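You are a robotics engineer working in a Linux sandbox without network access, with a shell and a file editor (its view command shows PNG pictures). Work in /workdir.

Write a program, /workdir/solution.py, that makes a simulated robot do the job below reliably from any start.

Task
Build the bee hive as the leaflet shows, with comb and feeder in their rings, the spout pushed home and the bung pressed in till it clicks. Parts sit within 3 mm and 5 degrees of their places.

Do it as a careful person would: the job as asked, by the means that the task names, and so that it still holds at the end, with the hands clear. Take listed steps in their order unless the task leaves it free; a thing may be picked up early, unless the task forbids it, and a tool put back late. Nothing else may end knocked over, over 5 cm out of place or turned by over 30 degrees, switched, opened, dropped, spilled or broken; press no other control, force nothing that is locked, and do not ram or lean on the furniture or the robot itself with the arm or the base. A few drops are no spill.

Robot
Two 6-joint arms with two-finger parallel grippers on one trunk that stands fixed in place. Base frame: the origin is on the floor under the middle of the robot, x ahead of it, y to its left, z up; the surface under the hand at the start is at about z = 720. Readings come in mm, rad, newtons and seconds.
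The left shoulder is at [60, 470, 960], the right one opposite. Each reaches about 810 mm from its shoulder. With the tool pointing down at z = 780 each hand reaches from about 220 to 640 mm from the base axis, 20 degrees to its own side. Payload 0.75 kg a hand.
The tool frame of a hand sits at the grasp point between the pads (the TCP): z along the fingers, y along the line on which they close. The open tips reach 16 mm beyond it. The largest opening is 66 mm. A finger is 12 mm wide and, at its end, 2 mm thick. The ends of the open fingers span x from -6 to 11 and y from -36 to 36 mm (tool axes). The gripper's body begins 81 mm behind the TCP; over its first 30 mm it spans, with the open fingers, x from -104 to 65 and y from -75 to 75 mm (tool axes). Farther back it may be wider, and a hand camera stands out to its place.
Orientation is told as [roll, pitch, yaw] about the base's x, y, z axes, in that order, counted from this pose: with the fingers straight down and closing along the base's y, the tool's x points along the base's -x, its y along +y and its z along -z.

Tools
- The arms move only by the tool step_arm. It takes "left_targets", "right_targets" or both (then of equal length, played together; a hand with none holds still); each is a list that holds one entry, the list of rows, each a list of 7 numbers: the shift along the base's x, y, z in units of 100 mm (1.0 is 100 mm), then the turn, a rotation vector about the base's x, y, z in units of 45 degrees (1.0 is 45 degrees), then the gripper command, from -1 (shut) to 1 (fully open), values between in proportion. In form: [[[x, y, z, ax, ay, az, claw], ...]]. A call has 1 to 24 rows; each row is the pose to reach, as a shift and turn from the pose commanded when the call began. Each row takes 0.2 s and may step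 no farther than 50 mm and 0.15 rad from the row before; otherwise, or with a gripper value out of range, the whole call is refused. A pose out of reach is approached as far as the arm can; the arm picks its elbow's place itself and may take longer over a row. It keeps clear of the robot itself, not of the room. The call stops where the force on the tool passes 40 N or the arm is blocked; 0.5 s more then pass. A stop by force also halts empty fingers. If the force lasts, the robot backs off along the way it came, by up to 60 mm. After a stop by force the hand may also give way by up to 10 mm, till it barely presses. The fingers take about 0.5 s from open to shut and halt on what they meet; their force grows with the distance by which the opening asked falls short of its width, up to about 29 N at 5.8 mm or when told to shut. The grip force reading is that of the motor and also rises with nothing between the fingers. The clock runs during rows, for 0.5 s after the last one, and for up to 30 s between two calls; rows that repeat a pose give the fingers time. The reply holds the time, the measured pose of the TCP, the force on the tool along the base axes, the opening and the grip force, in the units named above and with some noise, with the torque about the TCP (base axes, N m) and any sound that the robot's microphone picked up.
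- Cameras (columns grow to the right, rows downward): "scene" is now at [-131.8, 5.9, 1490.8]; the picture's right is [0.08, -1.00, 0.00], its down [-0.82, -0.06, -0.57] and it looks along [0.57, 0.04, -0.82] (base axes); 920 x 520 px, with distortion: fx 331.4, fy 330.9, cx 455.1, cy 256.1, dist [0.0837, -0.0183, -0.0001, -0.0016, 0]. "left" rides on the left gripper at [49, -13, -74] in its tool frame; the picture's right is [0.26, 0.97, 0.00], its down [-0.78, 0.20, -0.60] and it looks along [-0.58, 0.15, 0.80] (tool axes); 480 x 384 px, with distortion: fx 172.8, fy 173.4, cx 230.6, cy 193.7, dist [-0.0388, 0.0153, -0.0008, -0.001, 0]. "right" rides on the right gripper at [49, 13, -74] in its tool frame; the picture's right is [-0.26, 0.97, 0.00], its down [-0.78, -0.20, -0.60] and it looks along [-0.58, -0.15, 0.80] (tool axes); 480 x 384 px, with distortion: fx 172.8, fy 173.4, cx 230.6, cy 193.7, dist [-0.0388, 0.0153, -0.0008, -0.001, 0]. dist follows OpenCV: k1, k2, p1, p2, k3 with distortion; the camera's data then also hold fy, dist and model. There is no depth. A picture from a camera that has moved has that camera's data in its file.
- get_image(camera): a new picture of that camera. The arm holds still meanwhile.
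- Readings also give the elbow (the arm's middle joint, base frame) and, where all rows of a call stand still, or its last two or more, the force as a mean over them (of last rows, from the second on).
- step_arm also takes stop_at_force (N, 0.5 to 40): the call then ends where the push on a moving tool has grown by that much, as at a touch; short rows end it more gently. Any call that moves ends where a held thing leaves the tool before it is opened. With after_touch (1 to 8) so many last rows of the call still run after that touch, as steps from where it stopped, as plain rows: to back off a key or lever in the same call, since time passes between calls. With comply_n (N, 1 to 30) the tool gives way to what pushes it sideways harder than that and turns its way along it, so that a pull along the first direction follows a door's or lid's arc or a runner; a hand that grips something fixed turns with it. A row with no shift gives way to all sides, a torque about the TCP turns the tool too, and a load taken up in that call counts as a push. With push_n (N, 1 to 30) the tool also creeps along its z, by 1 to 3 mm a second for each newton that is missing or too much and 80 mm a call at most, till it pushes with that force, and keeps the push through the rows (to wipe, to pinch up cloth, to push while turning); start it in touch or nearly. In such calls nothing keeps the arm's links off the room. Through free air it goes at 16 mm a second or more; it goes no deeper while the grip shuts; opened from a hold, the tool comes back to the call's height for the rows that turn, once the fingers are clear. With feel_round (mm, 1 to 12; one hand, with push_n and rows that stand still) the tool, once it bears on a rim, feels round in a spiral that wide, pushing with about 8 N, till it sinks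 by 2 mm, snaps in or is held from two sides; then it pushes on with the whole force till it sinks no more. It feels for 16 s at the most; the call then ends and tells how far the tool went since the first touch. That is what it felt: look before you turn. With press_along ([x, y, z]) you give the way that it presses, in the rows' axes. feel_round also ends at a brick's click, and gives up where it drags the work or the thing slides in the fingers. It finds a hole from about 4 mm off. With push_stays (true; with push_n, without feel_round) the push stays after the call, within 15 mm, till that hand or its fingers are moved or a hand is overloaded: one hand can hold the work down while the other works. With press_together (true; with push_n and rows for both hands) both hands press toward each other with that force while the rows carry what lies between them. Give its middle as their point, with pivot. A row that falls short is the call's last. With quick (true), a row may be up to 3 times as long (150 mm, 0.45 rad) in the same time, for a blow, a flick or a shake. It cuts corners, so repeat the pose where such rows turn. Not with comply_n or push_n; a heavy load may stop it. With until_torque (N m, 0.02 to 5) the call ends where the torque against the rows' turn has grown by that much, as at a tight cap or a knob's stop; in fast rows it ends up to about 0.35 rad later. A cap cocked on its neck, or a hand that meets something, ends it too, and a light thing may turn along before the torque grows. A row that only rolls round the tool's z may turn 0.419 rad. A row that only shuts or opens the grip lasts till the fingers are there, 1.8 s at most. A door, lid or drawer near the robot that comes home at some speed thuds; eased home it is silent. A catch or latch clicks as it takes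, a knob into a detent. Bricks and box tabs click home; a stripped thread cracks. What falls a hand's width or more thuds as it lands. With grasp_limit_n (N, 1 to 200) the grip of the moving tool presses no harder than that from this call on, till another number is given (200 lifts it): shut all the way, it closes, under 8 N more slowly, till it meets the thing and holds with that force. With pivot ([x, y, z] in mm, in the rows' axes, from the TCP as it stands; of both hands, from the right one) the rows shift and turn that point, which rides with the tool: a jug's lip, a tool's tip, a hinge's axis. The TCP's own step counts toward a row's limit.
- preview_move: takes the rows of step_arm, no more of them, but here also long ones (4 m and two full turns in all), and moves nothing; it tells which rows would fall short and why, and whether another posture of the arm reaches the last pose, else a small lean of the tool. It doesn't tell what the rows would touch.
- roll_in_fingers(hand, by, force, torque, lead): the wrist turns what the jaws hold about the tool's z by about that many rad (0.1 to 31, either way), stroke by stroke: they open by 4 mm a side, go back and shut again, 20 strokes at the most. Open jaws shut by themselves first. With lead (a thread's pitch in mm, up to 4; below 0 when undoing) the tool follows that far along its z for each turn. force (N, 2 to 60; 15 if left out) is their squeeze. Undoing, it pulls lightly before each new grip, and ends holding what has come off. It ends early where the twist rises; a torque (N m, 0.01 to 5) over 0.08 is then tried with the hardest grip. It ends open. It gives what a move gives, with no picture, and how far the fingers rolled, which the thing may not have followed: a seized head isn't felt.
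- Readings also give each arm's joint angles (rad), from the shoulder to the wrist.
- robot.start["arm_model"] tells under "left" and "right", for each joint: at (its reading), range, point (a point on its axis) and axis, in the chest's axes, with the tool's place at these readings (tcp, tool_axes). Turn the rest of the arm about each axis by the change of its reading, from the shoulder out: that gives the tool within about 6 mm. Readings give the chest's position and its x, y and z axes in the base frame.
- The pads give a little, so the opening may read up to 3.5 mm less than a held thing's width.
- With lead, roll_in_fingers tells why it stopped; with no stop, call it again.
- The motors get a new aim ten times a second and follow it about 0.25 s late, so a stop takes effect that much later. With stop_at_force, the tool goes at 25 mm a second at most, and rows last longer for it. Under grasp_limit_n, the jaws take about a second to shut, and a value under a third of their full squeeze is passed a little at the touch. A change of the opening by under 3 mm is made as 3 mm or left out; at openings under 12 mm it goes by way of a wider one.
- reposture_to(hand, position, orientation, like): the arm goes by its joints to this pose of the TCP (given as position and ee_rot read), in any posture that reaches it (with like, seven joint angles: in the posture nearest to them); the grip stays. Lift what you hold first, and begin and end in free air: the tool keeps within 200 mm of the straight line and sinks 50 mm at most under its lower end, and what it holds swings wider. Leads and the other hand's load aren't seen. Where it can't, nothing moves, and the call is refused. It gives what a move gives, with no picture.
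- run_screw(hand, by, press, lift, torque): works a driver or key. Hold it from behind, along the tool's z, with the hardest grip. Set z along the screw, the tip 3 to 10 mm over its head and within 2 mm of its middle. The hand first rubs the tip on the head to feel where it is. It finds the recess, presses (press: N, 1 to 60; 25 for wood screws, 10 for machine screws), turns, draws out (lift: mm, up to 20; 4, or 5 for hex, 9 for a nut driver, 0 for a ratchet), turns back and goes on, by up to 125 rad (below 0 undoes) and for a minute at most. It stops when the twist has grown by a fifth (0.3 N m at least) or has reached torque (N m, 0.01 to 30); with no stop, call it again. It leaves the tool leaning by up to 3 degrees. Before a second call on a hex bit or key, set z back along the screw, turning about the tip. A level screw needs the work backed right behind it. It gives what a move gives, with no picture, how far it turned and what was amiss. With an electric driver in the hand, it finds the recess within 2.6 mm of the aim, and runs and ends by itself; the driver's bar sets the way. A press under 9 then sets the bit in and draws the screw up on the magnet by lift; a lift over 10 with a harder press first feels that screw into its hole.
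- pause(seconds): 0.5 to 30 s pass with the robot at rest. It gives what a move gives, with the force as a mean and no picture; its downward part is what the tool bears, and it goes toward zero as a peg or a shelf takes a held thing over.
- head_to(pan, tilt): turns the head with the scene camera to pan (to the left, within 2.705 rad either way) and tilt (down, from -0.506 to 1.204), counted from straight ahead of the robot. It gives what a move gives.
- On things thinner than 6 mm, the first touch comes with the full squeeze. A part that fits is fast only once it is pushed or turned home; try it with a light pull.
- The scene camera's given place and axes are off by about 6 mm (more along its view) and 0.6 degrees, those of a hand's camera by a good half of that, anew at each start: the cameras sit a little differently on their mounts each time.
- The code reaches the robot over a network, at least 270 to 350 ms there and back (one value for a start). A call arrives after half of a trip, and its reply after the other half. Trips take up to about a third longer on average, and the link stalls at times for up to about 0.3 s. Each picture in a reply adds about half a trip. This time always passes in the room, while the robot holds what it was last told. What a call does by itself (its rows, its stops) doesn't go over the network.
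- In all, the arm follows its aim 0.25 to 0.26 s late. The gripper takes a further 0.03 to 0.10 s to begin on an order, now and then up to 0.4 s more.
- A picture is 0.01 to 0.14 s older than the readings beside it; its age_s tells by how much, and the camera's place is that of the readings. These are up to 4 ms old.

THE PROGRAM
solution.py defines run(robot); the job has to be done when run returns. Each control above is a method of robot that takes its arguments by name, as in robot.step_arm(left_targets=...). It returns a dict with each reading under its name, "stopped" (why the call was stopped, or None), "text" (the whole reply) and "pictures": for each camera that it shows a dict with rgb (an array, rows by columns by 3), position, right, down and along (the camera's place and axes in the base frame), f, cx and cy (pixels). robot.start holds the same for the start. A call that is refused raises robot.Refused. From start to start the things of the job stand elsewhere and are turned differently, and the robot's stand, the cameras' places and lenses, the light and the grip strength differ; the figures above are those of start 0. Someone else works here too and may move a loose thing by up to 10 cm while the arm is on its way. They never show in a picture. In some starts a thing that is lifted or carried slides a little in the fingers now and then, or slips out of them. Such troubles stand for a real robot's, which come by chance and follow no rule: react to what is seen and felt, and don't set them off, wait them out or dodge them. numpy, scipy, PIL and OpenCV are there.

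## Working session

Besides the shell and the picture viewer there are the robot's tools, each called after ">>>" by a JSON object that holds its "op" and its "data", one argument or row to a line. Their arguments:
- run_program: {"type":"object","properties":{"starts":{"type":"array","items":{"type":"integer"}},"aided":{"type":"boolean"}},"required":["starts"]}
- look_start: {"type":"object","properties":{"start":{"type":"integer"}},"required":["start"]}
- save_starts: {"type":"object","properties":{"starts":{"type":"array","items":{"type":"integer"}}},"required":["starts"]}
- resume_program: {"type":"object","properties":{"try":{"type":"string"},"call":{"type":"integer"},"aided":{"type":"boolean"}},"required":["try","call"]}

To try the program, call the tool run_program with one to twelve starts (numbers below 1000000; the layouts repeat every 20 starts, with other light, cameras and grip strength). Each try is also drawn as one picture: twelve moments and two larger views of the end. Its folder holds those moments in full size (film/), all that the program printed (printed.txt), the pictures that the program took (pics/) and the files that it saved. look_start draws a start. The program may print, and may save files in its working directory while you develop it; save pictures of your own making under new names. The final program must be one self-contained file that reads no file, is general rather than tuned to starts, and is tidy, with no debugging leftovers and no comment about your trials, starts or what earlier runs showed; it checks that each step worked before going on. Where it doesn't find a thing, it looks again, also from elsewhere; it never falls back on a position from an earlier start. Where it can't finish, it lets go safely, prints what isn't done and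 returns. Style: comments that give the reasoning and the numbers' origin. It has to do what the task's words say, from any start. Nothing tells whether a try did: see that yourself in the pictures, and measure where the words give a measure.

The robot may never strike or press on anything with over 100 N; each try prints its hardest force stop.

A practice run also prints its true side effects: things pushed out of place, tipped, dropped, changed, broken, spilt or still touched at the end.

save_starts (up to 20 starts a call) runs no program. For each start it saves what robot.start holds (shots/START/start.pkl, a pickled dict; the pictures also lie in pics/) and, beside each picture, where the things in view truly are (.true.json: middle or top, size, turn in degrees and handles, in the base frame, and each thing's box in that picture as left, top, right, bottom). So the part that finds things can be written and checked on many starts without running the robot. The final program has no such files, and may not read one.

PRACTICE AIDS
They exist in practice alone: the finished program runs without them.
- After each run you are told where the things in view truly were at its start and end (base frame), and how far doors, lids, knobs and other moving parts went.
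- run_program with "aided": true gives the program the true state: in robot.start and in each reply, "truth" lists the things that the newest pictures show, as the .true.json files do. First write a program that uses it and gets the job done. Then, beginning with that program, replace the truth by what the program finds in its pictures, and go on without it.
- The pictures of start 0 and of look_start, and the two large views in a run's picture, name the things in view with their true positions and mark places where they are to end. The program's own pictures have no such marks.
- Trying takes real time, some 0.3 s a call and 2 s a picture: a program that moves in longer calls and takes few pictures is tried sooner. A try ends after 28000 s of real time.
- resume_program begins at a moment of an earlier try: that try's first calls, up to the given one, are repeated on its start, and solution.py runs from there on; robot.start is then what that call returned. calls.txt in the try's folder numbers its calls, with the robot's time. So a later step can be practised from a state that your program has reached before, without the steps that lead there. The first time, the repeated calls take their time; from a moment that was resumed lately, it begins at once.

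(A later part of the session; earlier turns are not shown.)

```bash
cd /workdir; sed -n 200,290p src/b_shapes.py; cat src/f_rig.py | sed -n 1,420p
```

```text
    """The open fingers' outlines in the tool's frame, as the hands' cameras see them."""
    edges, dark = [], []
    for s in (-1, 1):
        a, b = np.array([8.65, s * 33.1, 16.05]), np.array([-1.5, s * 32.9, 15.7])
        edges += [line(a, b, step=1.3), line(a, a + (7.65, s * 14.45, -36), step=3),
                  line(b, b + (-6.25, s * 1.5, -20), step=2.5)]
        dark += [(3.5 + x * (3 + 0.2 * k), s * 33, 14 - k) for x in (-1, 1) for k in (0, 6, 12)]
    return Shape([box(0, 1, 0, 1, -200, -199)], edges, [('black', spots(np.array(dark), -Z))])


# A tint is (log green/red, log blue/red, log brightness). Each picture is shifted
# till the table has this one, which takes out the light and the camera's cast.
TABLE_TINT = np.array([-0.44, -0.99, 4.61])
# Mean and scatter of each material's hue (degrees), saturation and brightness, sampled on the kit.
COLOURS = {
    'grey': ((-114.5, 0.5, 4.75), (5, 0.1, 0.35)),
    'wood': ((-111, 0.78, 5.1), (2.5, 0.1, 0.2)),
    'blue': ((110, 0.5, 4.05), (28, 0.25, 0.4)),     # the red table's glow turns it purple
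    'green': ((-28, 0.43, 3.8), (24, 0.13, 0.35)),
    'yellow': ((-103.8, 1.77, 4.1), (2, 0.25, 0.3)),
    'red': ((-128.8, 1.87, 4.53), (2.5, 0.3, 0.3)),
    'pink': ((-119.3, 1.21, 4.78), (1.5, 0.13, 0.2)),
    'wax': ((-109.5, 1.25, 4.4), (1.5, 0.2, 0.4)),
    'orange': ((-111.3, 2.06, 3.75), (2.5, 0.35, 0.4)),
    'cork': ((-112.5, 0.9, 4.6), (1.8, 0.14, 0.45)),
    'straw': ((-107, 0.9, 4.65), (2.3, 0.17, 0.5)),
    'black': ((0, 0.2, 3.3), (1000, 0.25, 0.6)),
}

HONEY_FRAME = frame_shape('yellow', 40, ring_edges(16.5, 20, 5, 9) + [
    line((-INNER, y, 5), (INNER, y, 5)) for y in (-34.5, 34.5)])
SHAPES = {
    'lid': lid_shape(),
    'blue frame': frame_shape('blue', 60),
    'green frame': frame_shape('green', 45, [circle(0, 0, 5, 30)]),
    'first yellow frame': HONEY_FRAME,
    'second yellow frame': HONEY_FRAME,
    'floor': floor_shape(),
    'first board': board_shape(),
    'second board': board_shape(),
    # The comb is four rounded discs, each 8 high.
    'comb': round_shape('wax', [(r, z + 2, r, z + 6) for r, z in ((25, 0), (24, 8), (22, 16), (18, 24))],
                        slants=[18], blur=0.7),
    'feeder': round_shape('orange', [(15, 0, 17, 27.7)], [circle(0, 0, 27.7, 14.9)], slants=[-4]),
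    # The spout's z runs from its nose to its mouth, and it rests on its side.
    'spout': round_shape('straw', [(6.85, 0, 6.85, SPOUT_SHANK),
                                   (11, SPOUT_SHANK, 11, SPOUT_LENGTH)],
                         [circle(0, 0, SPOUT_LENGTH, 5.7)], usually_lies=True),
    # The bung lies on its head's side, or on its head's rim and its shank's tip.
    'bung': round_shape('cork', [(7.6, 0, 9, 1.2), (9, 1.2, 9, BUNG_SHANK), (13.9, BUNG_SHANK, 13.9, BUNG_H - 0.5)],
                        slants=[0, -26]),
}
IN_CHOCKS = SHAPES['spout'].rests[0]
CHOCKS = shift(75.4, -87, BOARD_H) @ turn(Z, 90)      # they are fixed to the left board
FINGERTIPS = fingertips_shape()
BOARDS = ('first board', 'second board')


# ---------------------------------------------------------------- moving

# N mm per rad: a joint's load, from the force reading, over its lag behind the command.
STIFFNESS = np.array([120, 190, 190, 90, 90, 60]) * 1e3
# N, from the parts' volumes; the small ones are too light to matter.
WEIGHT = {'blue frame': 3.3, 'green frame': 2.8, 'first yellow frame': 2.6,
          'second yellow frame': 2.6, 'lid': 2.2, 'comb': 0.4}
ROOM = 15.0     # mm kept between a travelling hand and everything else
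CLEAR = 13.5    # mm by which the fingers open to let go: 3.5 for the pads' give and 5 a side
PARK = {side: shift(280, SHOULDER[side][1], 1080) @ DOWN for side in SIDES}


def other_side(side):
    return SIDES[side == 'left']


def raised(side, T, rise):
    """The pose lifted, and drawn in as far as keeps the wrist within 585 mm."""
    T = shift(0, 0, rise) @ T
    wrist = T[:3, 3] - T[:3, 2] * WRIST_TO_TCP - SHOULDER[side]
    excess = norm(wrist[:2]) - np.sqrt(max(585 ** 2 - wrist[2] ** 2, 0))
    return shift(*-unit(wrist[:2]) * np.clip(excess, 0, rise), 0) @ T


def distance_apart(A, B):
    """mm between two poses, a rad counting as the 300 mm of a row's limits."""
    x = twist(inv(A) @ B)
    return max(norm(x[:3]), 300 * norm(x[3:]))


def straight(side, A, B, step):
    """Postures along the straight line from A (left out) to B; None if one is out of reach.

    A joint halts at its stop, so that the tool may tilt off the line.
    """
    n = int(np.ceil(distance_apart(A, B) / step + 1e-6))
    path = [inverse(side, between(A, B, k / n)) for k in range(1, n + 1)]
    return None if any(q is None for q in path) else [np.clip(q, *JOINT_RANGE) for q in path]


def sweep(side, qa, qb, step):
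    """Postures from qa (left out) to qb, evenly in the joints, at most step apart."""
    poses = [forward(side, q) for q in np.linspace(qa, qb, 7)]
    longest = 6.2 * max(map(distance_apart, poses, poses[1:]))
    n = int(np.ceil(max(longest, 250 * np.abs(qb - qa).max()) / step + 1e-6))
    return list(np.linspace(qa, qb, n + 1)[1:])


def stroked(side, q, point, stroke):
    """The posture with the wrist turned so that a point of the tool makes a level stroke.

    The wrist has little play, unlike the big joints. A stroke is (x, y, turn about z),
    the turn counted by its way at a frame's pegs, some 50 mm from the middle.
    """
    J = jacobian(side, q, apply(forward(side, q), point))[[0, 1, 5], 3:] * [[1], [1], [50]]
    return q + np.r_[0, 0, 0, np.linalg.pinv(J, 0.05) @ stroke]


def spiral(reach):
    """Strokes that wind outward in two rounds and back in a third, with a slight twisting."""
    k = np.arange(1, 25)
    size = reach * np.interp(k, (0, 15, 19, 24), (0.25, 1, 1, 0))
    return size[:, None] * np.c_[np.cos(k * np.pi / 4), np.sin(k * np.pi / 4), 0.3 * np.sin(1.9 * k)]


class Rig:
    """The robot together with the estimate. Poses and postures here are true ones."""

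    def __init__(self, robot):
        self.robot, self.world = robot, World()
        self.asked = dict.fromkeys(SIDES, FULL_OPENING)
        self.aim, self.trim, self.mount, self.clicked = {}, {}, {}, False
        self.casts = {}         # each camera's colour cast in its first picture, which shows the whole table
        self.shunned = []       # the arms' postures at the setbacks of the present step
        self.barred = []        # pairs of a side and a posture to which this step has found no way
        self.span = dict.fromkeys(SIDES, 0)     # the opening at which each hand last shut on something
        self.take(robot.start)
        self.take_aim()
        for side in SIDES:
            told = Picture(side, robot.start['pictures'][side]).told
            self.mount[side] = inv(forward(side, self.world.q[side])) @ told
            self.world.put(f'{side} camera', side, self.mount[side], spread(3, 0.3))

    def take_aim(self):
        """At the start and after a stop, the robot commands what keeps the arms where they are.

        aim is the commanded posture, trim the part of the lag that slack() misses.
        """
        for side, q in self.world.q.items():
            self.aim[side], self.trim[side] = q + self.slack(side, q)[0], np.zeros(6)

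    def take(self, reply):
        """Takes in a reply. Its tool poses are finer than its joint angles."""
        self.reply = reply
        self.clicked |= any(sound in str(reply.get('heard')) for sound in ('snap', 'click'))
        for side in SIDES:
            roll, pitch, yaw = reply[f'{side}_ee_rot']
            T = pose(rot(Z * yaw) @ rot(Y * pitch) @ rot(X * roll), reply[f'{side}_position'])
            q, coarse = inverse(side, T @ DOWN), np.delete(reply[f'{side}_joint angles'], 2)
            self.world.read(side, coarse if q is None or np.abs(q - coarse).max() > 0.03 else q)
            self.world.opening[side] = reply[f'{side}_opening']

    def picture(self, camera):
        picture = Picture(camera, self.robot.get_image(camera=camera)['pictures'][camera])
        picture.prepare(self.casts.get(camera))
        self.casts.setdefault(camera, picture.cast)
        if camera in SIDES:     # the arm may have crept since its last reading
            q = inverse(camera, picture.told @ inv(self.mount[camera]))
            if q is not None and np.abs(q - self.world.q[camera]).max() < 0.05:
                self.world.read(camera, q)
        return picture

    def held(self, side):
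        return next((name for name, parent in self.world.parent.items()
                     if parent == side and name in SHAPES), None)

    def strain(self, side, path):
        """How awkward the worst posture is; inf near a joint's stop, the stretched arm or wrist."""
        if any(q is None for q in path) or any(
                hand == side and np.abs(path - q).max(1).min() < 0.15 for hand, q in self.barred):
            return np.inf
        q = np.array(path) - self.world.error(side)
        margin = np.minimum(q - JOINT_RANGE[0], JOINT_RANGE[1] - q).min(1)
        _, _, elbow, twirl, bend, roll = q.T
        if margin.min() < 0.06 or elbow.min() < 0.62 or bend.min() < 0.25:
            return np.inf
        excess = np.maximum([2 * (0.95 - elbow), 0.6 - bend, bend - 1.8, 10 * (0.16 - margin)], 0).sum(0)
        return (excess + 0.15 * twirl ** 2 + 0.04 * roll ** 2).max()

    def distaste(self, side, path):
        """A cost for postures in which a setback came, so that the next attempt differs."""
        return sum(q is not None and np.abs(q - postures[side]).max() < 0.4
                   for postures in self.shunned for q in path)

    # -- clearance

    def obstacles(self, side, leave_out=(), more=()):
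        """All that this hand and its load must keep off. The furniture is boxed in generously, by the table."""
        (_, right), (back, left) = self.world.area()
        room = [box(-500, 1500, -1500, 1500, 0, TABLE_Z),
                box(-500, 185, -1500, 1500, 0, 833),                # the robot's platform
                box(back + 10, 1500, -1500, 1500, 0, 1000),         # the leaflet
                box(250, 1500, right - 35, -1500, 0, 900),          # the next table, with a mill's crank
                box(250, 1500, right - 130, -1500, 0, 1400),        # the mill
                box(250, 1500, left + 250, 1500, 0, 1100)]          # the counter
        room += [post(*shoulder[:2], 110, 0, 1010) for shoulder in SHOULDER.values()]
        groups = self.world.groups((side, self.held(side), *leave_out))
        return Solids(groups + [(np.eye(4), room)] + list(more))

    def clearance(self, side, path, obstacles, opening=None, load=None):
        """The least room along a path; load holds further points in the tool's frame."""
        points, extra = hand_points(self.world.opening[side] if opening is None else opening)
        least = np.inf
        for q in path:
            joints, _, T = links(side, q)
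            forearm = np.linspace(joints[2], joints[3], 7)
            least = min(least, (obstacles.distance(apply(T, points)) - extra).min(),
                        obstacles.distance(forearm, 120).min() - 45)
            if load is not None:
                least = min(least, obstacles.distance(apply(T, load)).min())
            if least < 0:
                break
        return least

    def load(self, side):
        name = self.held(side)
        return apply(self.world.local[name], SHAPES[name].skin) if name else None

    # -- commands

    def slack(self, side, q):
        """Sag and play of the joints, in rad.

        At rest the command minus the reading is the sag plus or minus the play, by
        the way the joint last moved. Both grow with the weight that a joint bears.
        The figures are a fit to that difference over the arm's reach.
        """
        points, _, T = links(side, q)
        out = (norm(points[3, :2] - SHOULDER[side][:2]) / 550) ** 2
        sag = np.array([0, -5 - 15 * out, -12 - 4 * out, 0, 3, 0]) * 1e-3
        play = np.array([5.5, 4 + 11 * out, 7, 2.3, 1.5, 3.3]) * 1e-3
        name = self.held(side)
        if name in WEIGHT:
            centre = apply(T @ self.world.local[name], SHAPES[name].centre)
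            bend = WEIGHT[name] * jacobian(side, q, centre)[2] / STIFFNESS
            return sag + bend, play + 0.3 * np.abs(bend)
        return sag, play

    def command(self, side, commands, hold=0, **options):
        """Plays commanded postures as rows. A stop or a slip ends it with a Setback.

        Rows of 44 mm keep within the 50 that a row may step. An opening that shrinks
        by more than the pads' give of 3.5 mm means that the part has slipped.
        """
        rows = []
        for q in np.clip(commands, JOINT_RANGE[0] + 0.02, JOINT_RANGE[1] - 0.02):
            rows += sweep(side, rows[-1] if rows else self.aim[side], q, 44)
        rows += rows[-1:] * hold
        claw = 2 * self.asked[side] / FULL_OPENING - 1
        while rows:
            chunk, rows, A = rows[:24], rows[24:], forward(side, self.aim[side])
            poses = [forward(side, q) for q in chunk]
            targets = [np.r_[(T[:3, 3] - A[:3, 3]) / 100,
                             rotvec(T[:3, :3] @ A[:3, :3].T) / (45 * DEG), claw].tolist() for T in poses]
            openings = dict(self.world.opening)
            self.take(self.robot.step_arm(**{f'{side}_targets': [targets]}, **options))
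            self.aim[side] = chunk[-1]
            if self.reply['stopped'] or 'out of reach' in self.reply['text']:
                self.take_aim()
                raise Setback(f'the {side} arm {self.reply["stopped"] or "fell short"}')
            for hand in SIDES:
                if self.held(hand) and self.world.opening[hand] < openings[hand] - 3.5:
                    raise Setback(f'the {self.held(hand)} slips from the fingers')

    def drive(self, side, path, free=True, hold=0):
        """Follows postures, one a row, each joint's command leading by its sag and play.

        Where nothing can hold the hand back (free), the lag that remains mends the trim.
        Rows count from the robot's own command, so a lag after long moves also mends the aim.
        """
        start = q = self.world.q[side]
        sag, play = self.slack(side, q)
        way = np.clip((self.aim[side] - q - sag - self.trim[side]) / play, -1, 1)
        commands = []
        for target in path - self.world.error(side):
            moves = np.abs(target - q) > 4e-4
            way = np.where(moves, np.sign(target - q), way)
            if not commands:    # all joints take up their play first, to set off together
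                commands.append(q + sag + self.trim[side] + way * play)
            self.trim[side] *= np.exp(-np.abs(target - q).max())
            q = np.where(moves, target, q)
            sag, play = self.slack(side, q)
            commands.append(q + sag + self.trim[side] + way * play)
        self.command(side, commands, hold)
        if distance_apart(forward(side, q), forward(side, self.world.q[side])) > 25:
            raise Setback(f'the {side} arm is held back')
        if free:
            lag = (q - self.world.q[side]) * (q != start)
            self.trim[side] += 0.4 * lag
            self.aim[side] = self.aim[side] - 0.2 * lag * (len(path) > 6)

    def press(self, side, T, force, way=-Z, reach=0):
        """Presses with the tips, by leading the joints till their springs give that force.

        Under load the hand drifts aside, so 2 N a mm steer it back in line with the pose T.
        Strokes of the wrist then free what has wedged.
        """
        q, tips = self.world.q[side], 16 * Z
        drift = apply(self.world.pose(side), tips) - apply(T, tips)
        load = force * way - np.clip(2 * (drift - (drift @ way) * way), -5, 5)
        lead = load @ jacobian(side, q, apply(forward(side, q), tips))[:3] / STIFFNESS
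        sag, play = self.slack(side, q)
        command = q + sag + lead + np.clip(lead, -play, play)
        rocking = [stroked(side, command, tips, stroke) for stroke in spiral(reach)[12:] if reach]
        self.command(side, [*np.linspace(self.aim[side], command, 4)[1:], *rocking], hold=3)

    def grip(self, side, opening, force=200):
        self.asked[side] = opening
        self.command(side, [self.aim[side]], hold=2, grasp_limit_n=force)
        self.span[side] = self.world.opening[side] * (opening == 0)

    def unclasp(self, side):
        """Opens the fingers till they press on nothing.

        A part may have slid up between their roots, where it holds them less far
        apart. So they open beyond the width at which they shut on it.
        """
        for _ in range(4):
            self.grip(side, min(max(self.world.opening[side], self.span[side]) + CLEAR, FULL_OPENING))
            if self.reply[f'{side}_gripper_force'] < 5:
                return
        raise Setback(f'the {side} hand does not come free')

    def slide(self, side, T, step=12, free=True):
        """Moves the tool straight to T, by step mm a row."""
        path = straight(side, self.world.pose(side), T, step)
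        if path is None or np.abs(np.diff([self.world.joints(side)] + path, axis=0)).max() > 1:
            raise NoWay(f'the {side} arm cannot go straight there')
        self.drive(side, path, free, hold=1)

    def lift(self, side, rise):
        self.slide(side, raised(side, self.world.pose(side), rise))

    def sink(self, side):
        """Lowers the hand straight down till it or its load is about to touch something."""
        T, obstacles, load = self.world.pose(side), self.obstacles(side), self.load(side)
        path = [self.world.joints(side)]
        for depth in range(0, 500, 4):
            q = inverse(side, shift(0, 0, -depth) @ T)
            if q is None or self.clearance(side, [q], obstacles, load=load) <= 0:
                break
            path.append(q)
        self.drive(side, path, free=False, hold=1)

    def settle(self, side, T, point, tolerance=(0.7, 0.7, 2), axes=np.eye(3)):
        """Brings a point that rides on the tool to where it is with the tool at T.

        The tolerances hold along the given axes. Every move of the three big joints
        ends about a millimetre at random, so as few of them as possible take part,
        and the wrist does the rest at the price of a slight tilt.
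        """
        scale = np.r_[tolerance, [0.6 * DEG] * 3]
        turned = np.kron(np.eye(2), axes.T) / scale[:, None]
        aim = apply(T @ inv(self.world.pose(side)), point)
        on_tool = apply(inv(T), aim)
        for _ in range(3):
            now, q = self.world.pose(side), self.world.joints(side)
            error = turned @ np.r_[aim - apply(now, on_tool), rotvec(T[:3, :3] @ now[:3, :3].T)]
            if np.abs(error).max() < 1:
                return True
            J = turned @ jacobian(side, q, apply(now, on_tool))
            options = []
            for big in itertools.product((False, True), repeat=3):
                used = np.array(big + (True,) * 3)
                step = np.zeros(6)
                step[used] = np.linalg.lstsq(J[:, used], error, rcond=None)[0]
                options.append((norm(error - J @ step) ** 2 + 1.0 * sum(big), step))
            self.drive(side, [q + min(options, key=first)[1]], hold=1)
        return False

    def wiggle(self, side, poses, point, strokes):
        """Makes for the poses while the wrist strokes a point, one stroke to each pose."""
        on_tool, path = apply(inv(self.world.pose(side)), point), [inverse(side, T) for T in poses]
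        if any(q is None for q in path):
            raise Setback(f'the {side} arm cannot go there')
        self.drive(side, [stroked(side, q, on_tool, stroke) for q, stroke in zip(path, strokes)], False, 1)

    def route(self, side, goal, ignore=()):
        """The lowest way to a posture that keeps clear: up, across and down."""
        if goal is None:
            raise NoWay(f'the {side} arm does not reach so far')
        start, load, obstacles = self.world.joints(side), self.load(side), self.obstacles(side, ignore)
        span = self.world.opening[side] if self.held(side) else self.asked[side]
        A, B = forward(side, start), forward(side, goal)
        step = 30 if self.held(side) else 42
        ends = [self.clearance(side, [q], obstacles, span, load) for q in (start, goal)]
        if ends[1] < 2:
            raise NoWay(f'no room for the {side} hand there')
        park = inverse(side, PARK[side])
        for vias, level in itertools.product(([], [park]), (0, 30, 60, 80, 100, 125, 150, 180, 210, 245, 280)):
            rises = [max(0, min(A[2, 3], B[2, 3]) + level - T[2, 3]) for T in (A, B)]
            up, down = (straight(side, T, raised(side, T, rise), step) if rise else []
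                        for T, rise in zip((A, B), rises))
            if up is None or down is None:
                continue
            up, down = [start] + up, down[::-1] + [goal]
            if max(np.abs(np.diff(leg, axis=0)).max(initial=0) for leg in (up, down)) > 0.6:
                continue
            stops = [up[-1], *vias, down[0]]
            across = [q for a, b in zip(stops, stops[1:]) for q in sweep(side, a, b, step)]
            if (self.clearance(side, across, obstacles, span, load) >= min(ROOM, max(ends) - 2, level + min(ends) - 2)
                    and all(self.clearance(side, leg, obstacles, span, load) >= min(ROOM, end - 2)
                            for leg, end in zip((up, down), ends))):
                return up[1:] + across + down[1:]
        raise NoWay(f'no clear way for the {side} arm')

    def travel(self, side, goal, opening=None):
        if opening is not None:
            self.asked[side] = opening
        try:
            self.drive(side, self.route(side, goal), hold=1)
        except NoWay:
            if goal is not None:
                self.barred.append((side, goal))
            raise

    def park(self, side):
        """Takes an arm to its waiting place, after the other one if that bars the way."""
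        if distance_apart(self.world.pose(side), PARK[side]) > 60:
            try:
                self.travel(side, inverse(side, PARK[side]))
            except NoWay:
                for hand in (other_side(side), side):
                    self.travel(hand, inverse(hand, PARK[hand]))

    def viewpoint(self, side, target, distances, azimuths, elevations, cost, more=(), room=25):
        """A free posture whose camera has the target in sight, clear of the fingers.

        The azimuths are those of the camera as seen from the target. cost(q, azimuth)
        adds the caller's wishes; more holds groups that will stand in the way.
        """
        mount = self.world.local[f'{side} camera']
        look = mount[:3, :3] @ unit(np.array([0, -0.4, 1]))     # the picture's upper half
        options = []
        for (i, distance), azimuth, (k, elevation) in itertools.product(
                enumerate(distances), azimuths, enumerate(elevations)):
            out = (turn(Z, azimuth) @ turn(Y, -elevation))[:3, 0]
            eye = target + distance * out
            for roll in range(0, 360, 20):
                R = rot(out * roll * DEG) @ aligning(look, -out)
                q = inverse(side, pose(R, eye - R @ mount[:3, 3]))
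                strain = self.strain(side, [q])
                if strain < np.inf:
                    options.append((strain + cost(q, azimuth) + 0.4 * (i + k) + self.distaste(side, [q]), q, eye))
        obstacles, between_us = self.obstacles(side, more=more), self.obstacles(side)
        for _, q, eye in sorted(options, key=first):
            if (not between_us.hide((target + 0.35 * (eye - target))[None], eye)[0]
                    and self.clearance(side, [q], obstacles, FULL_OPENING) >= room):
                return q
        return None
```

```bash
cd /workdir/dev; python3 m8.py 043 2>&1 | tail -40
```

```text
blue frame
  step 5 n 45 rms 0.88 est rms 0.50 err 0.79
  step 6 n 47 rms 0.71 change 1.17 est rms 0.51 err 0.87
  step 7 n 45 rms 0.80 change 0.84 est rms 0.47 err 0.83
  step 8 n 45 rms 0.78 change 0.77 est rms 0.45 err 0.85
  step 9 n 45 rms 0.81 change 0.60 est rms 0.45 err 0.95
  step 10 n 45 rms 0.87 change 0.37 est rms 0.46 err 1.02
  step 11 n 45 rms 0.87 change 0.38 est rms 0.46 err 1.01
  step 12 n 47 rms 0.85 change 0.60
green frame
  step 7 n 45 rms 1.04 est rms 0.74 err 0.92
  step 8 n 45 rms 1.03 change 1.15 est rms 0.93 err 1.09
  step 9 n 45 rms 1.04 change 0.79 est rms 0.94 err 1.32
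  step 10 n 45 rms 1.05 change 0.26 est rms 1.02 err 1.39
  step 11 n 45 rms 1.07 change 0.56 est rms 1.02 err 1.40
  step 12 n 47 rms 1.06 change 0.56
first yellow frame
  step 8 n 45 rms 1.37 est rms 1.05 err 1.11
  step 9 n 45 rms 1.29 change 1.03 est rms 1.07 err 1.22
  step 10 n 45 rms 1.33 change 0.37 est rms 1.00 err 1.30
  step 11 n 45 rms 1.33 change 0.85 est rms 1.00 err 1.37
  step 12 n 45 rms 1.31 change 0.67
second yellow frame
  step 9 n 45 rms 1.49 est rms 1.33 err 1.39
  step 10 n 45 rms 1.66 change 0.73 est rms 1.36 err 1.52
  step 11 n 45 rms 1.56 change 0.92 est rms 1.37 err 1.48
  step 12 n 45 rms 1.59 change 0.88
feeder
  step 10 n 45 rms 2.23 est rms 2.06 err 1.47
  step 11 n 43 rms 2.19 change 0.99 est rms 2.05 err 1.62
lid
  step 11 n 45 rms 1.76 est rms 1.44 err 1.49
  step 12 n 45 rms 1.76 change 1.23
```

```bash
cd /workdir/dev; cat > t.py <<'E'
from ed import *
span('e_world.py','''    def search(self, picture, name, circles=(), toppled=False, dropped=False):''',None,'''    def hive(self):
        """The floor and all that is built on it."""
        return [part for part in self.parts() if part == 'floor' or self.parent[part] not in (None, *SIDES)]

    def search(self, picture, name, circles=(), toppled=False, dropped=False):
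        """Like scan(), on the table. A toppled part may rest in any way, a dropped one also on other parts."""
        shape, table = SHAPES[name], TABLE_Z + (name not in BOARDS) * BOARD_H / 2
        if not (toppled or dropped):
            return self.scan(picture, name, shape.rests[0], table, circles)
        places, hive = [(table, circles)], self.hive()
        for other in set(self.parts()) - {name} if dropped else ():
            # The frames look alike from above. One that still shows well has no other lying on it.
            if shape.round or other in hive or self.score(picture, other, 6) < 1.5 * FOUND:
                point = self.pose(other)[:3, 3]
                places += [(point[2] + level, [*circles, (point, 80)], hive if other in hive else [other])
                           for level in SHAPES[other].levels]
        others, points = Solids(self.groups((name, *BOARDS))), np.vstack([shape.skin, shape.body.centre])
        found = []
        for rest, place in itertools.product(shape.rests, places):
            found += [(score, T) for score, T in self.scan(picture, name, rest, *place)
                      if score > FOUND and others.distance(apply(T, points)).min() > -6][:2]
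        return sorted(found, key=first, reverse=True)

    def search_on_edge(self, picture, name, circles):
        """Like scan(), for a flat part that leans on another or stands on its side. A fit mends some 10 degrees."""
        found = []
        for tilt, angle in itertools.product((18, 34, 50, 70, 90), (0, 90)[:1 + (name == 'lid')]):
            rest = turn(X, tilt) @ shift(0, HALF, 0) @ turn(Z, angle)
            found += self.scan(picture, name, rest, TABLE_Z + BOARD_H / 2, circles, self.hive())[:2]
        return sorted(found, key=first, reverse=True)

''')
span('g_job.py','''        poses = [T for score, T in world.search(picture, name, circles, shape.round, handled)[:4]''','''        _, world.__dict__, toppled = max(finds, key=first)''','''        finds = [(0.75 * FOUND, before, False)]

        def try_out(found, more=()):
            poses = [T for score, T in found[:4] if score > FOUND] + list(more)
            for T, lean in itertools.product(poses, [0, 10] if handled or not shape.round else [0]):
                world.__dict__ = copy.deepcopy(before)
                self.lay_out(name, T, f'{picture.camera} camera')
                world.loosen(name, spread((0, 0, lean), (lean, lean, 0)))
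                if world.track(picture, name, True):
                    toppled = world.rest(name) is not shape.rests[0] or (not shape.round and T[2, 2] < 0.9)
                    unlikely = lean > 0 or (toppled and not handled)
                    finds.append((world.score(picture, name) - 0.05 * unlikely, world.__dict__, toppled))
            world.__dict__ = before

        half_in = []
        if handled and name in ('spout', 'bung') and SEATS[name][0] in self.built:
            seat = world.pose(SEATS[name][0]) @ SEATS[name][1]
            half_in.append(seat @ shift(0, 0, GUIDE[name] / 2))
            if name == 'bung':      # it may also lean in its hole, with its head on the lid
                half_in += [seat @ shift(0, 0, 22) @ turn(Z, angle) @ turn(X, 30) @ shift(0, 0, -14)
                            for angle in AROUND[::2]]
        try_out(world.search(picture, name, circles, shape.round, handled), half_in)
        if handled and name in SEATS and not shape.round and max(finds, key=first)[0] < 2 * FOUND:
            try_out(world.search_on_edge(picture, name, circles))
''')
span('g_job.py','''    def centre(self, side, name):''','''    def push_backed''','''    def centre(self, side, name):
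        """Holds a part just clear of the bottom, and shifts it in its ring to make up for the hive's lean.

        The pegs' play adds up to 2 mm at the top, half of which shows in the estimate.
        Each camera measures best across its view, so both look. Together they err by some 0.5 mm.
        """
        world = self.world
        self.see(side, name)
        aside = np.clip(0.5 * (world.pose('floor') - self.seat(name))[:3, 3], -0.7, 0.7) * (1, 1, 0)
        for _ in range(3):
            self.settle(side, shift(*aside) @ self.tool_at(name, 1.5), world.pose(name)[:3, 3], (0.35, 0.35, 1.2))
            world.slip(name, 0.5)
            world.slip('floor', 0.5)
            for hand in SIDES:
                self.see(hand, name)
            if norm(((world.pose(name) - self.seat(name))[:3, 3] - aside)[:2]) < 0.6:
                return

''')
sub('g_job.py','''            if name == 'feeder':        # its ring's 1.5 mm of play would add to the 2 mm of the pegs below
''','''            if name == 'feeder':        # its ring's 1.5 mm of play would add to that of the pegs below
''')
sub('dev/mk.py',"e['step']==first][0]","e['step']==first][int(__import__('os').environ.get('K',0))]")
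E
python3 t.py; grep -n "hive()" ../src/*.py; cat > p7.py <<'E'
from lib import *
import built
R=Run('049_start396'); name='blue frame'; shape=SHAPES[name]
for n in (148,150,154,157,159,162,164):
    j=job_at('049_start396',4,1); es=[e for e in R.tracks if e['n']==n]
    j.world=R.world(es[0]); j.world.forget(name); t=time.time()
    r=j.look_for(R.pic(n),name,[(np.array([470,430,0.]),130)] if n in(150,154,159,164) else ())
    print(n,r,'%.0fs'%(time.time()-t),r and (apply(j.world.pose(name),shape.centre).round(),j.world.pose(name)[:3,2],j.world.score(R.pic(n),name),j.fallen))
E
python3 p7.py
```

```text
../src/e_world.py:349:        places, hive = [(table, circles)], self.hive()
../src/e_world.py:368:            found += self.scan(picture, name, rest, TABLE_Z + BOARD_H / 2, circles, self.hive())[:2]
../src/g_job.py:156:        world, hive = self.world, self.hive()
../src/g_job.py:342:        shown = [name for name in self.hive()[:3] if len(world.sight(picture, name).edges(
148 True 2s (array([488., 428., 756.]), array([-0.04,  0.35,  0.94]), np.float32(0.50328344), set())
150 True 36s (array([466., 409., 784.]), array([-0.04,  0.38,  0.93]), np.float32(0.41735438), set())
154 True 38s (array([466., 409., 784.]), array([-0.04,  0.37,  0.93]), np.float32(0.51294297), set())
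157 True 3s (array([468., 415., 757.]), array([-0.02,  0.1 ,  0.99]), np.float32(0.48764545), set())
159 False 6s False
162 True 23s (array([483., 472., 777.]), array([-0.05, -0.56,  0.83]), np.float32(0.6260537), {'blue frame'})
164 True 4s (array([422., 527., 735.]), array([-0.06,  0.37,  0.93]), np.float32(0.5814323), set())
```

```bash
cd /workdir/dev; cat > t.py <<'E'
from ed import *
sub('e_world.py','def hive(self):','def assembly(self):')
sub('e_world.py','self.hive()','self.assembly()',2)
E
python3 t.py; K=1 python3 mk.py 6 049_start396 4; ls ../runs | grep 049_start396
```

```text
resume 049_start396 call 148
049_start396
```

>>> {"op": "resume_program", "data": {
  "try": "049_start396",
  "call": 148,
  "aided": true
}}

```text
start 396: the program ran to its end; ended at 628 s after 124 calls; force stops 0; side effects: none; picture: runs/050_start396/film.png
truly, at the start (base frame, mm): hive floor middle [542.0, 76.0, 738.0], turned -97.0 degrees; wax comb middle [585.0, 377.0, 744.0], turned 110.0 degrees; blue brood frame middle [462.0, 426.0, 763.0], turned 6.0 degrees; entrance spout middle [382.0, 264.0, 739.0], turned -95.0 degrees; green riser frame middle [497.0, 267.0, 756.0], turned 84.0 degrees; yellow honey frame middle [563.0, -100.0, 753.0], turned 157.0 degrees; yellow honey frame middle [390.0, -316.0, 753.0], turned -94.0 degrees; orange feeder middle [415.0, -164.0, 742.0], turned 168.0 degrees; hive lid middle [589.0, -348.0, 742.0], turned -168.0 degrees; cork bung middle [306.0, -128.0, 734.0], turned -55.0 degrees; honey board middle [505.0, -175.0, 735.0], turned -92.0 degrees; brood board middle [475.0, 331.0, 735.0], turned -95.0 degrees
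truly, at the end (base frame, mm): hive floor middle [405.0, 82.0, 738.0], turned -130.0 degrees; wax comb middle [417.0, 71.0, 762.0], turned 91.0 degrees; blue brood frame middle [417.0, 72.0, 781.0], turned -130.0 degrees; entrance spout middle [364.0, 116.0, 767.0], turned -130.0 degrees; green riser frame middle [417.0, 71.0, 834.0], turned 50.0 degrees; yellow honey frame middle [563.0, -100.0, 753.0], turned 157.0 degrees; yellow honey frame middle [390.0, -316.0, 753.0], turned -94.0 degrees; orange feeder middle [415.0, -164.0, 742.0], turned 168.0 degrees; hive lid middle [589.0, -348.0, 742.0], turned -168.0 degrees; cork bung middle [306.0, -128.0, 734.0], turned -55.0 degrees; corn mill crank middle [510.0, -629.0, 905.0], turned to -0.0 degrees (shut 0.0, open 360.0); brood board middle [475.0, 333.0, 735.0], turned -96.0 degrees
truly, parts that move: corn mill crank turns from 0 (shut) to 360 (open) degrees: -0 at the start, -0 to -0 on the way, -0 at the end
real 376 s, cpu 55 s, calls 272 | [269]   miss green frame [ 0.3 -0.9 -0.4] 0.23
```

```bash
cd /workdir; cp -r src src_038; cd dev; python3 mk.py; awk 'length>120{print FILENAME": "FNR}' ../src/*.py; bash mock.sh 2>&1 | tail -24
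```

```text
0 cpu 24 sim 553 calls 200 pics 116 fee:l0 flo:l10 com:l0 blu:l10 spo:l10 spo:l10 back 0.92 blu:l10 gre:l0 yel:r30 yel:r30 fee:l10 lid:r30 bun:r30 lid:l20
1 cpu 32 sim 566 calls 209 pics 120 bun:r0 flo:r20 com:l20 blu:l0 spo:l10 spo:l10 back 0.92 blu:r10 gre:l20 yel:r10 yel:r0 fee:r40 fee:r10 lid:r10 bun:r10 lid:r20
2 cpu 25 sim 497 calls 185 pics 112 flo:r10 com:l20 blu:l0 spo:l10 spo:l10 back 0.98 blu:r10 gre:l20 yel:r10 yel:r10 fee:r30 lid:r10 bun:r20 lid:r20
3 cpu 31 sim 534 calls 197 pics 116 bun:r0 flo:r20 com:l10 blu:l10 spo:l10 spo:l10 back 0.98 blu:r10 gre:l20 yel:r10 yel:r0 fee:r10 lid:r20 bun:r20 lid:r20
4 cpu 35 sim 543 calls 206 pics 120 fee:r0 bun:r0 flo:r0 com:l20 blu:l0 spo:l10 spo:l10 back 0.83 blu:r0 gre:l20 yel:r0 yel:r10 fee:r0 lid:r0 bun:r0 lid:r10
5 cpu 24 sim 524 calls 186 pics 113 flo:l10 com:l10 blu:l0 spo:l10 spo:l10 back 0.93 blu:l10 gre:l0 yel:r20 yel:r20 fee:r30 lid:r30 bun:r30 lid:l20
6 cpu 25 sim 527 calls 197 pics 116 bun:r0 flo:r20 com:l20 blu:l0 spo:l10 spo:l10 back 0.96 blu:r10 gre:l20 yel:r10 yel:r0 fee:r10 lid:r10 bun:r10 lid:r20
7 cpu 24 sim 524 calls 191 pics 114 flo:r20 flo:r10 com:l20 blu:l20 spo:l10 spo:l10 back 0.98 blu:r10 gre:l20 yel:r10 yel:r0 fee:r10 lid:r10 bun:r20 lid:r20
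8 cpu 33 sim 565 calls 208 pics 120 bun:r0 flo:r10 com:l30 blu:l30 spo:l10 spo:l10 back 0.88 blu:r0 gre:l30 yel:r0 yel:r0 fee:r40 fee:r20 lid:r10 bun:r0 lid:r10
9 cpu 24 sim 561 calls 205 pics 118 fee:r0 flo:l40 flo:r10 com:l20 blu:l0 spo:l10 spo:l10 back 0.98 blu:l10 gre:l20 yel:r0 yel:r0 fee:r20 lid:r20 bun:r20 lid:r20
10 cpu 27 sim 556 calls 206 pics 118 fee:r0 flo:r20 flo:r10 com:l20 blu:l0 spo:l10 spo:l10 back 0.98 blu:r10 gre:l0 yel:r10 yel:r10 fee:r10 lid:r10 bun:r20 lid:r20
11 cpu 22 sim 524 calls 195 pics 116 fee:r0 flo:r30 com:l20 blu:l20 spo:l10 spo:l10 back 0.98 blu:r10 gre:l20 yel:r10 yel:r0 fee:r10 lid:r20 bun:r40 lid:r20
12 cpu 23 sim 539 calls 199 pics 116 fee:r0 flo:r30 com:l40 blu:l30 spo:l10 spo:l10 back 0.89 blu:r0 gre:l30 yel:r0 yel:r0 fee:r0 lid:r0 bun:r10 lid:r10
13 cpu 32 sim 540 calls 198 pics 117 bun:r0 flo:r0 com:l40 blu:l40 spo:l10 spo:l15 back 0.81 blu:r0 gre:l40 yel:r0 yel:r0 fee:r0 lid:r0 bun:r0 lid:r0
14 cpu 36 sim 587 calls 216 pics 124 fee:l0 bun:l10 flo:l30 com:l10 blu:l0 spo:l10 spo:l10 back 1.12 blu:l10 gre:l20 yel:r30 yel:r30 fee:l20 lid:r0 lid:r40 bun:l20 lid:l30
15 cpu 25 sim 524 calls 194 pics 116 bun:r0 flo:r10 com:l20 blu:l0 spo:l10 spo:l10 back 0.98 blu:r10 gre:l20 yel:r10 yel:r10 fee:r10 lid:r10 bun:r10 lid:r20
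16 cpu 26 sim 547 calls 196 pics 115 flo:l20 com:l0 blu:l0 spo:l10 spo:l10 back 1.12 blu:l10 gre:l0 yel:r30 yel:r30 fee:r30 lid:r50 bun:l30 lid:l10
17 cpu 26 sim 527 calls 196 pics 116 bun:r0 flo:r10 com:l30 blu:l30 spo:l10 spo:l10 back 0.90 blu:r0 gre:l30 yel:r0 yel:r10 fee:r30 lid:r0 bun:r0 lid:r10
18 cpu 23 sim 540 calls 195 pics 112 flo:r0 com:l40 blu:l40 spo:l10 spo:l15 back 0.81 blu:r0 gre:r20 yel:r0 yel:r10 fee:r10 lid:r0 bun:r20 lid:r0
19 cpu 27 sim 583 calls 218 pics 122 fee:r0 bun:r30 flo:r30 flo:r10 com:l20 blu:l0 spo:l10 spo:l10 back 0.98 blu:r10 gre:l20 yel:r10 yel:r10 fee:r10 lid:r10 bun:r20 lid:r20
```

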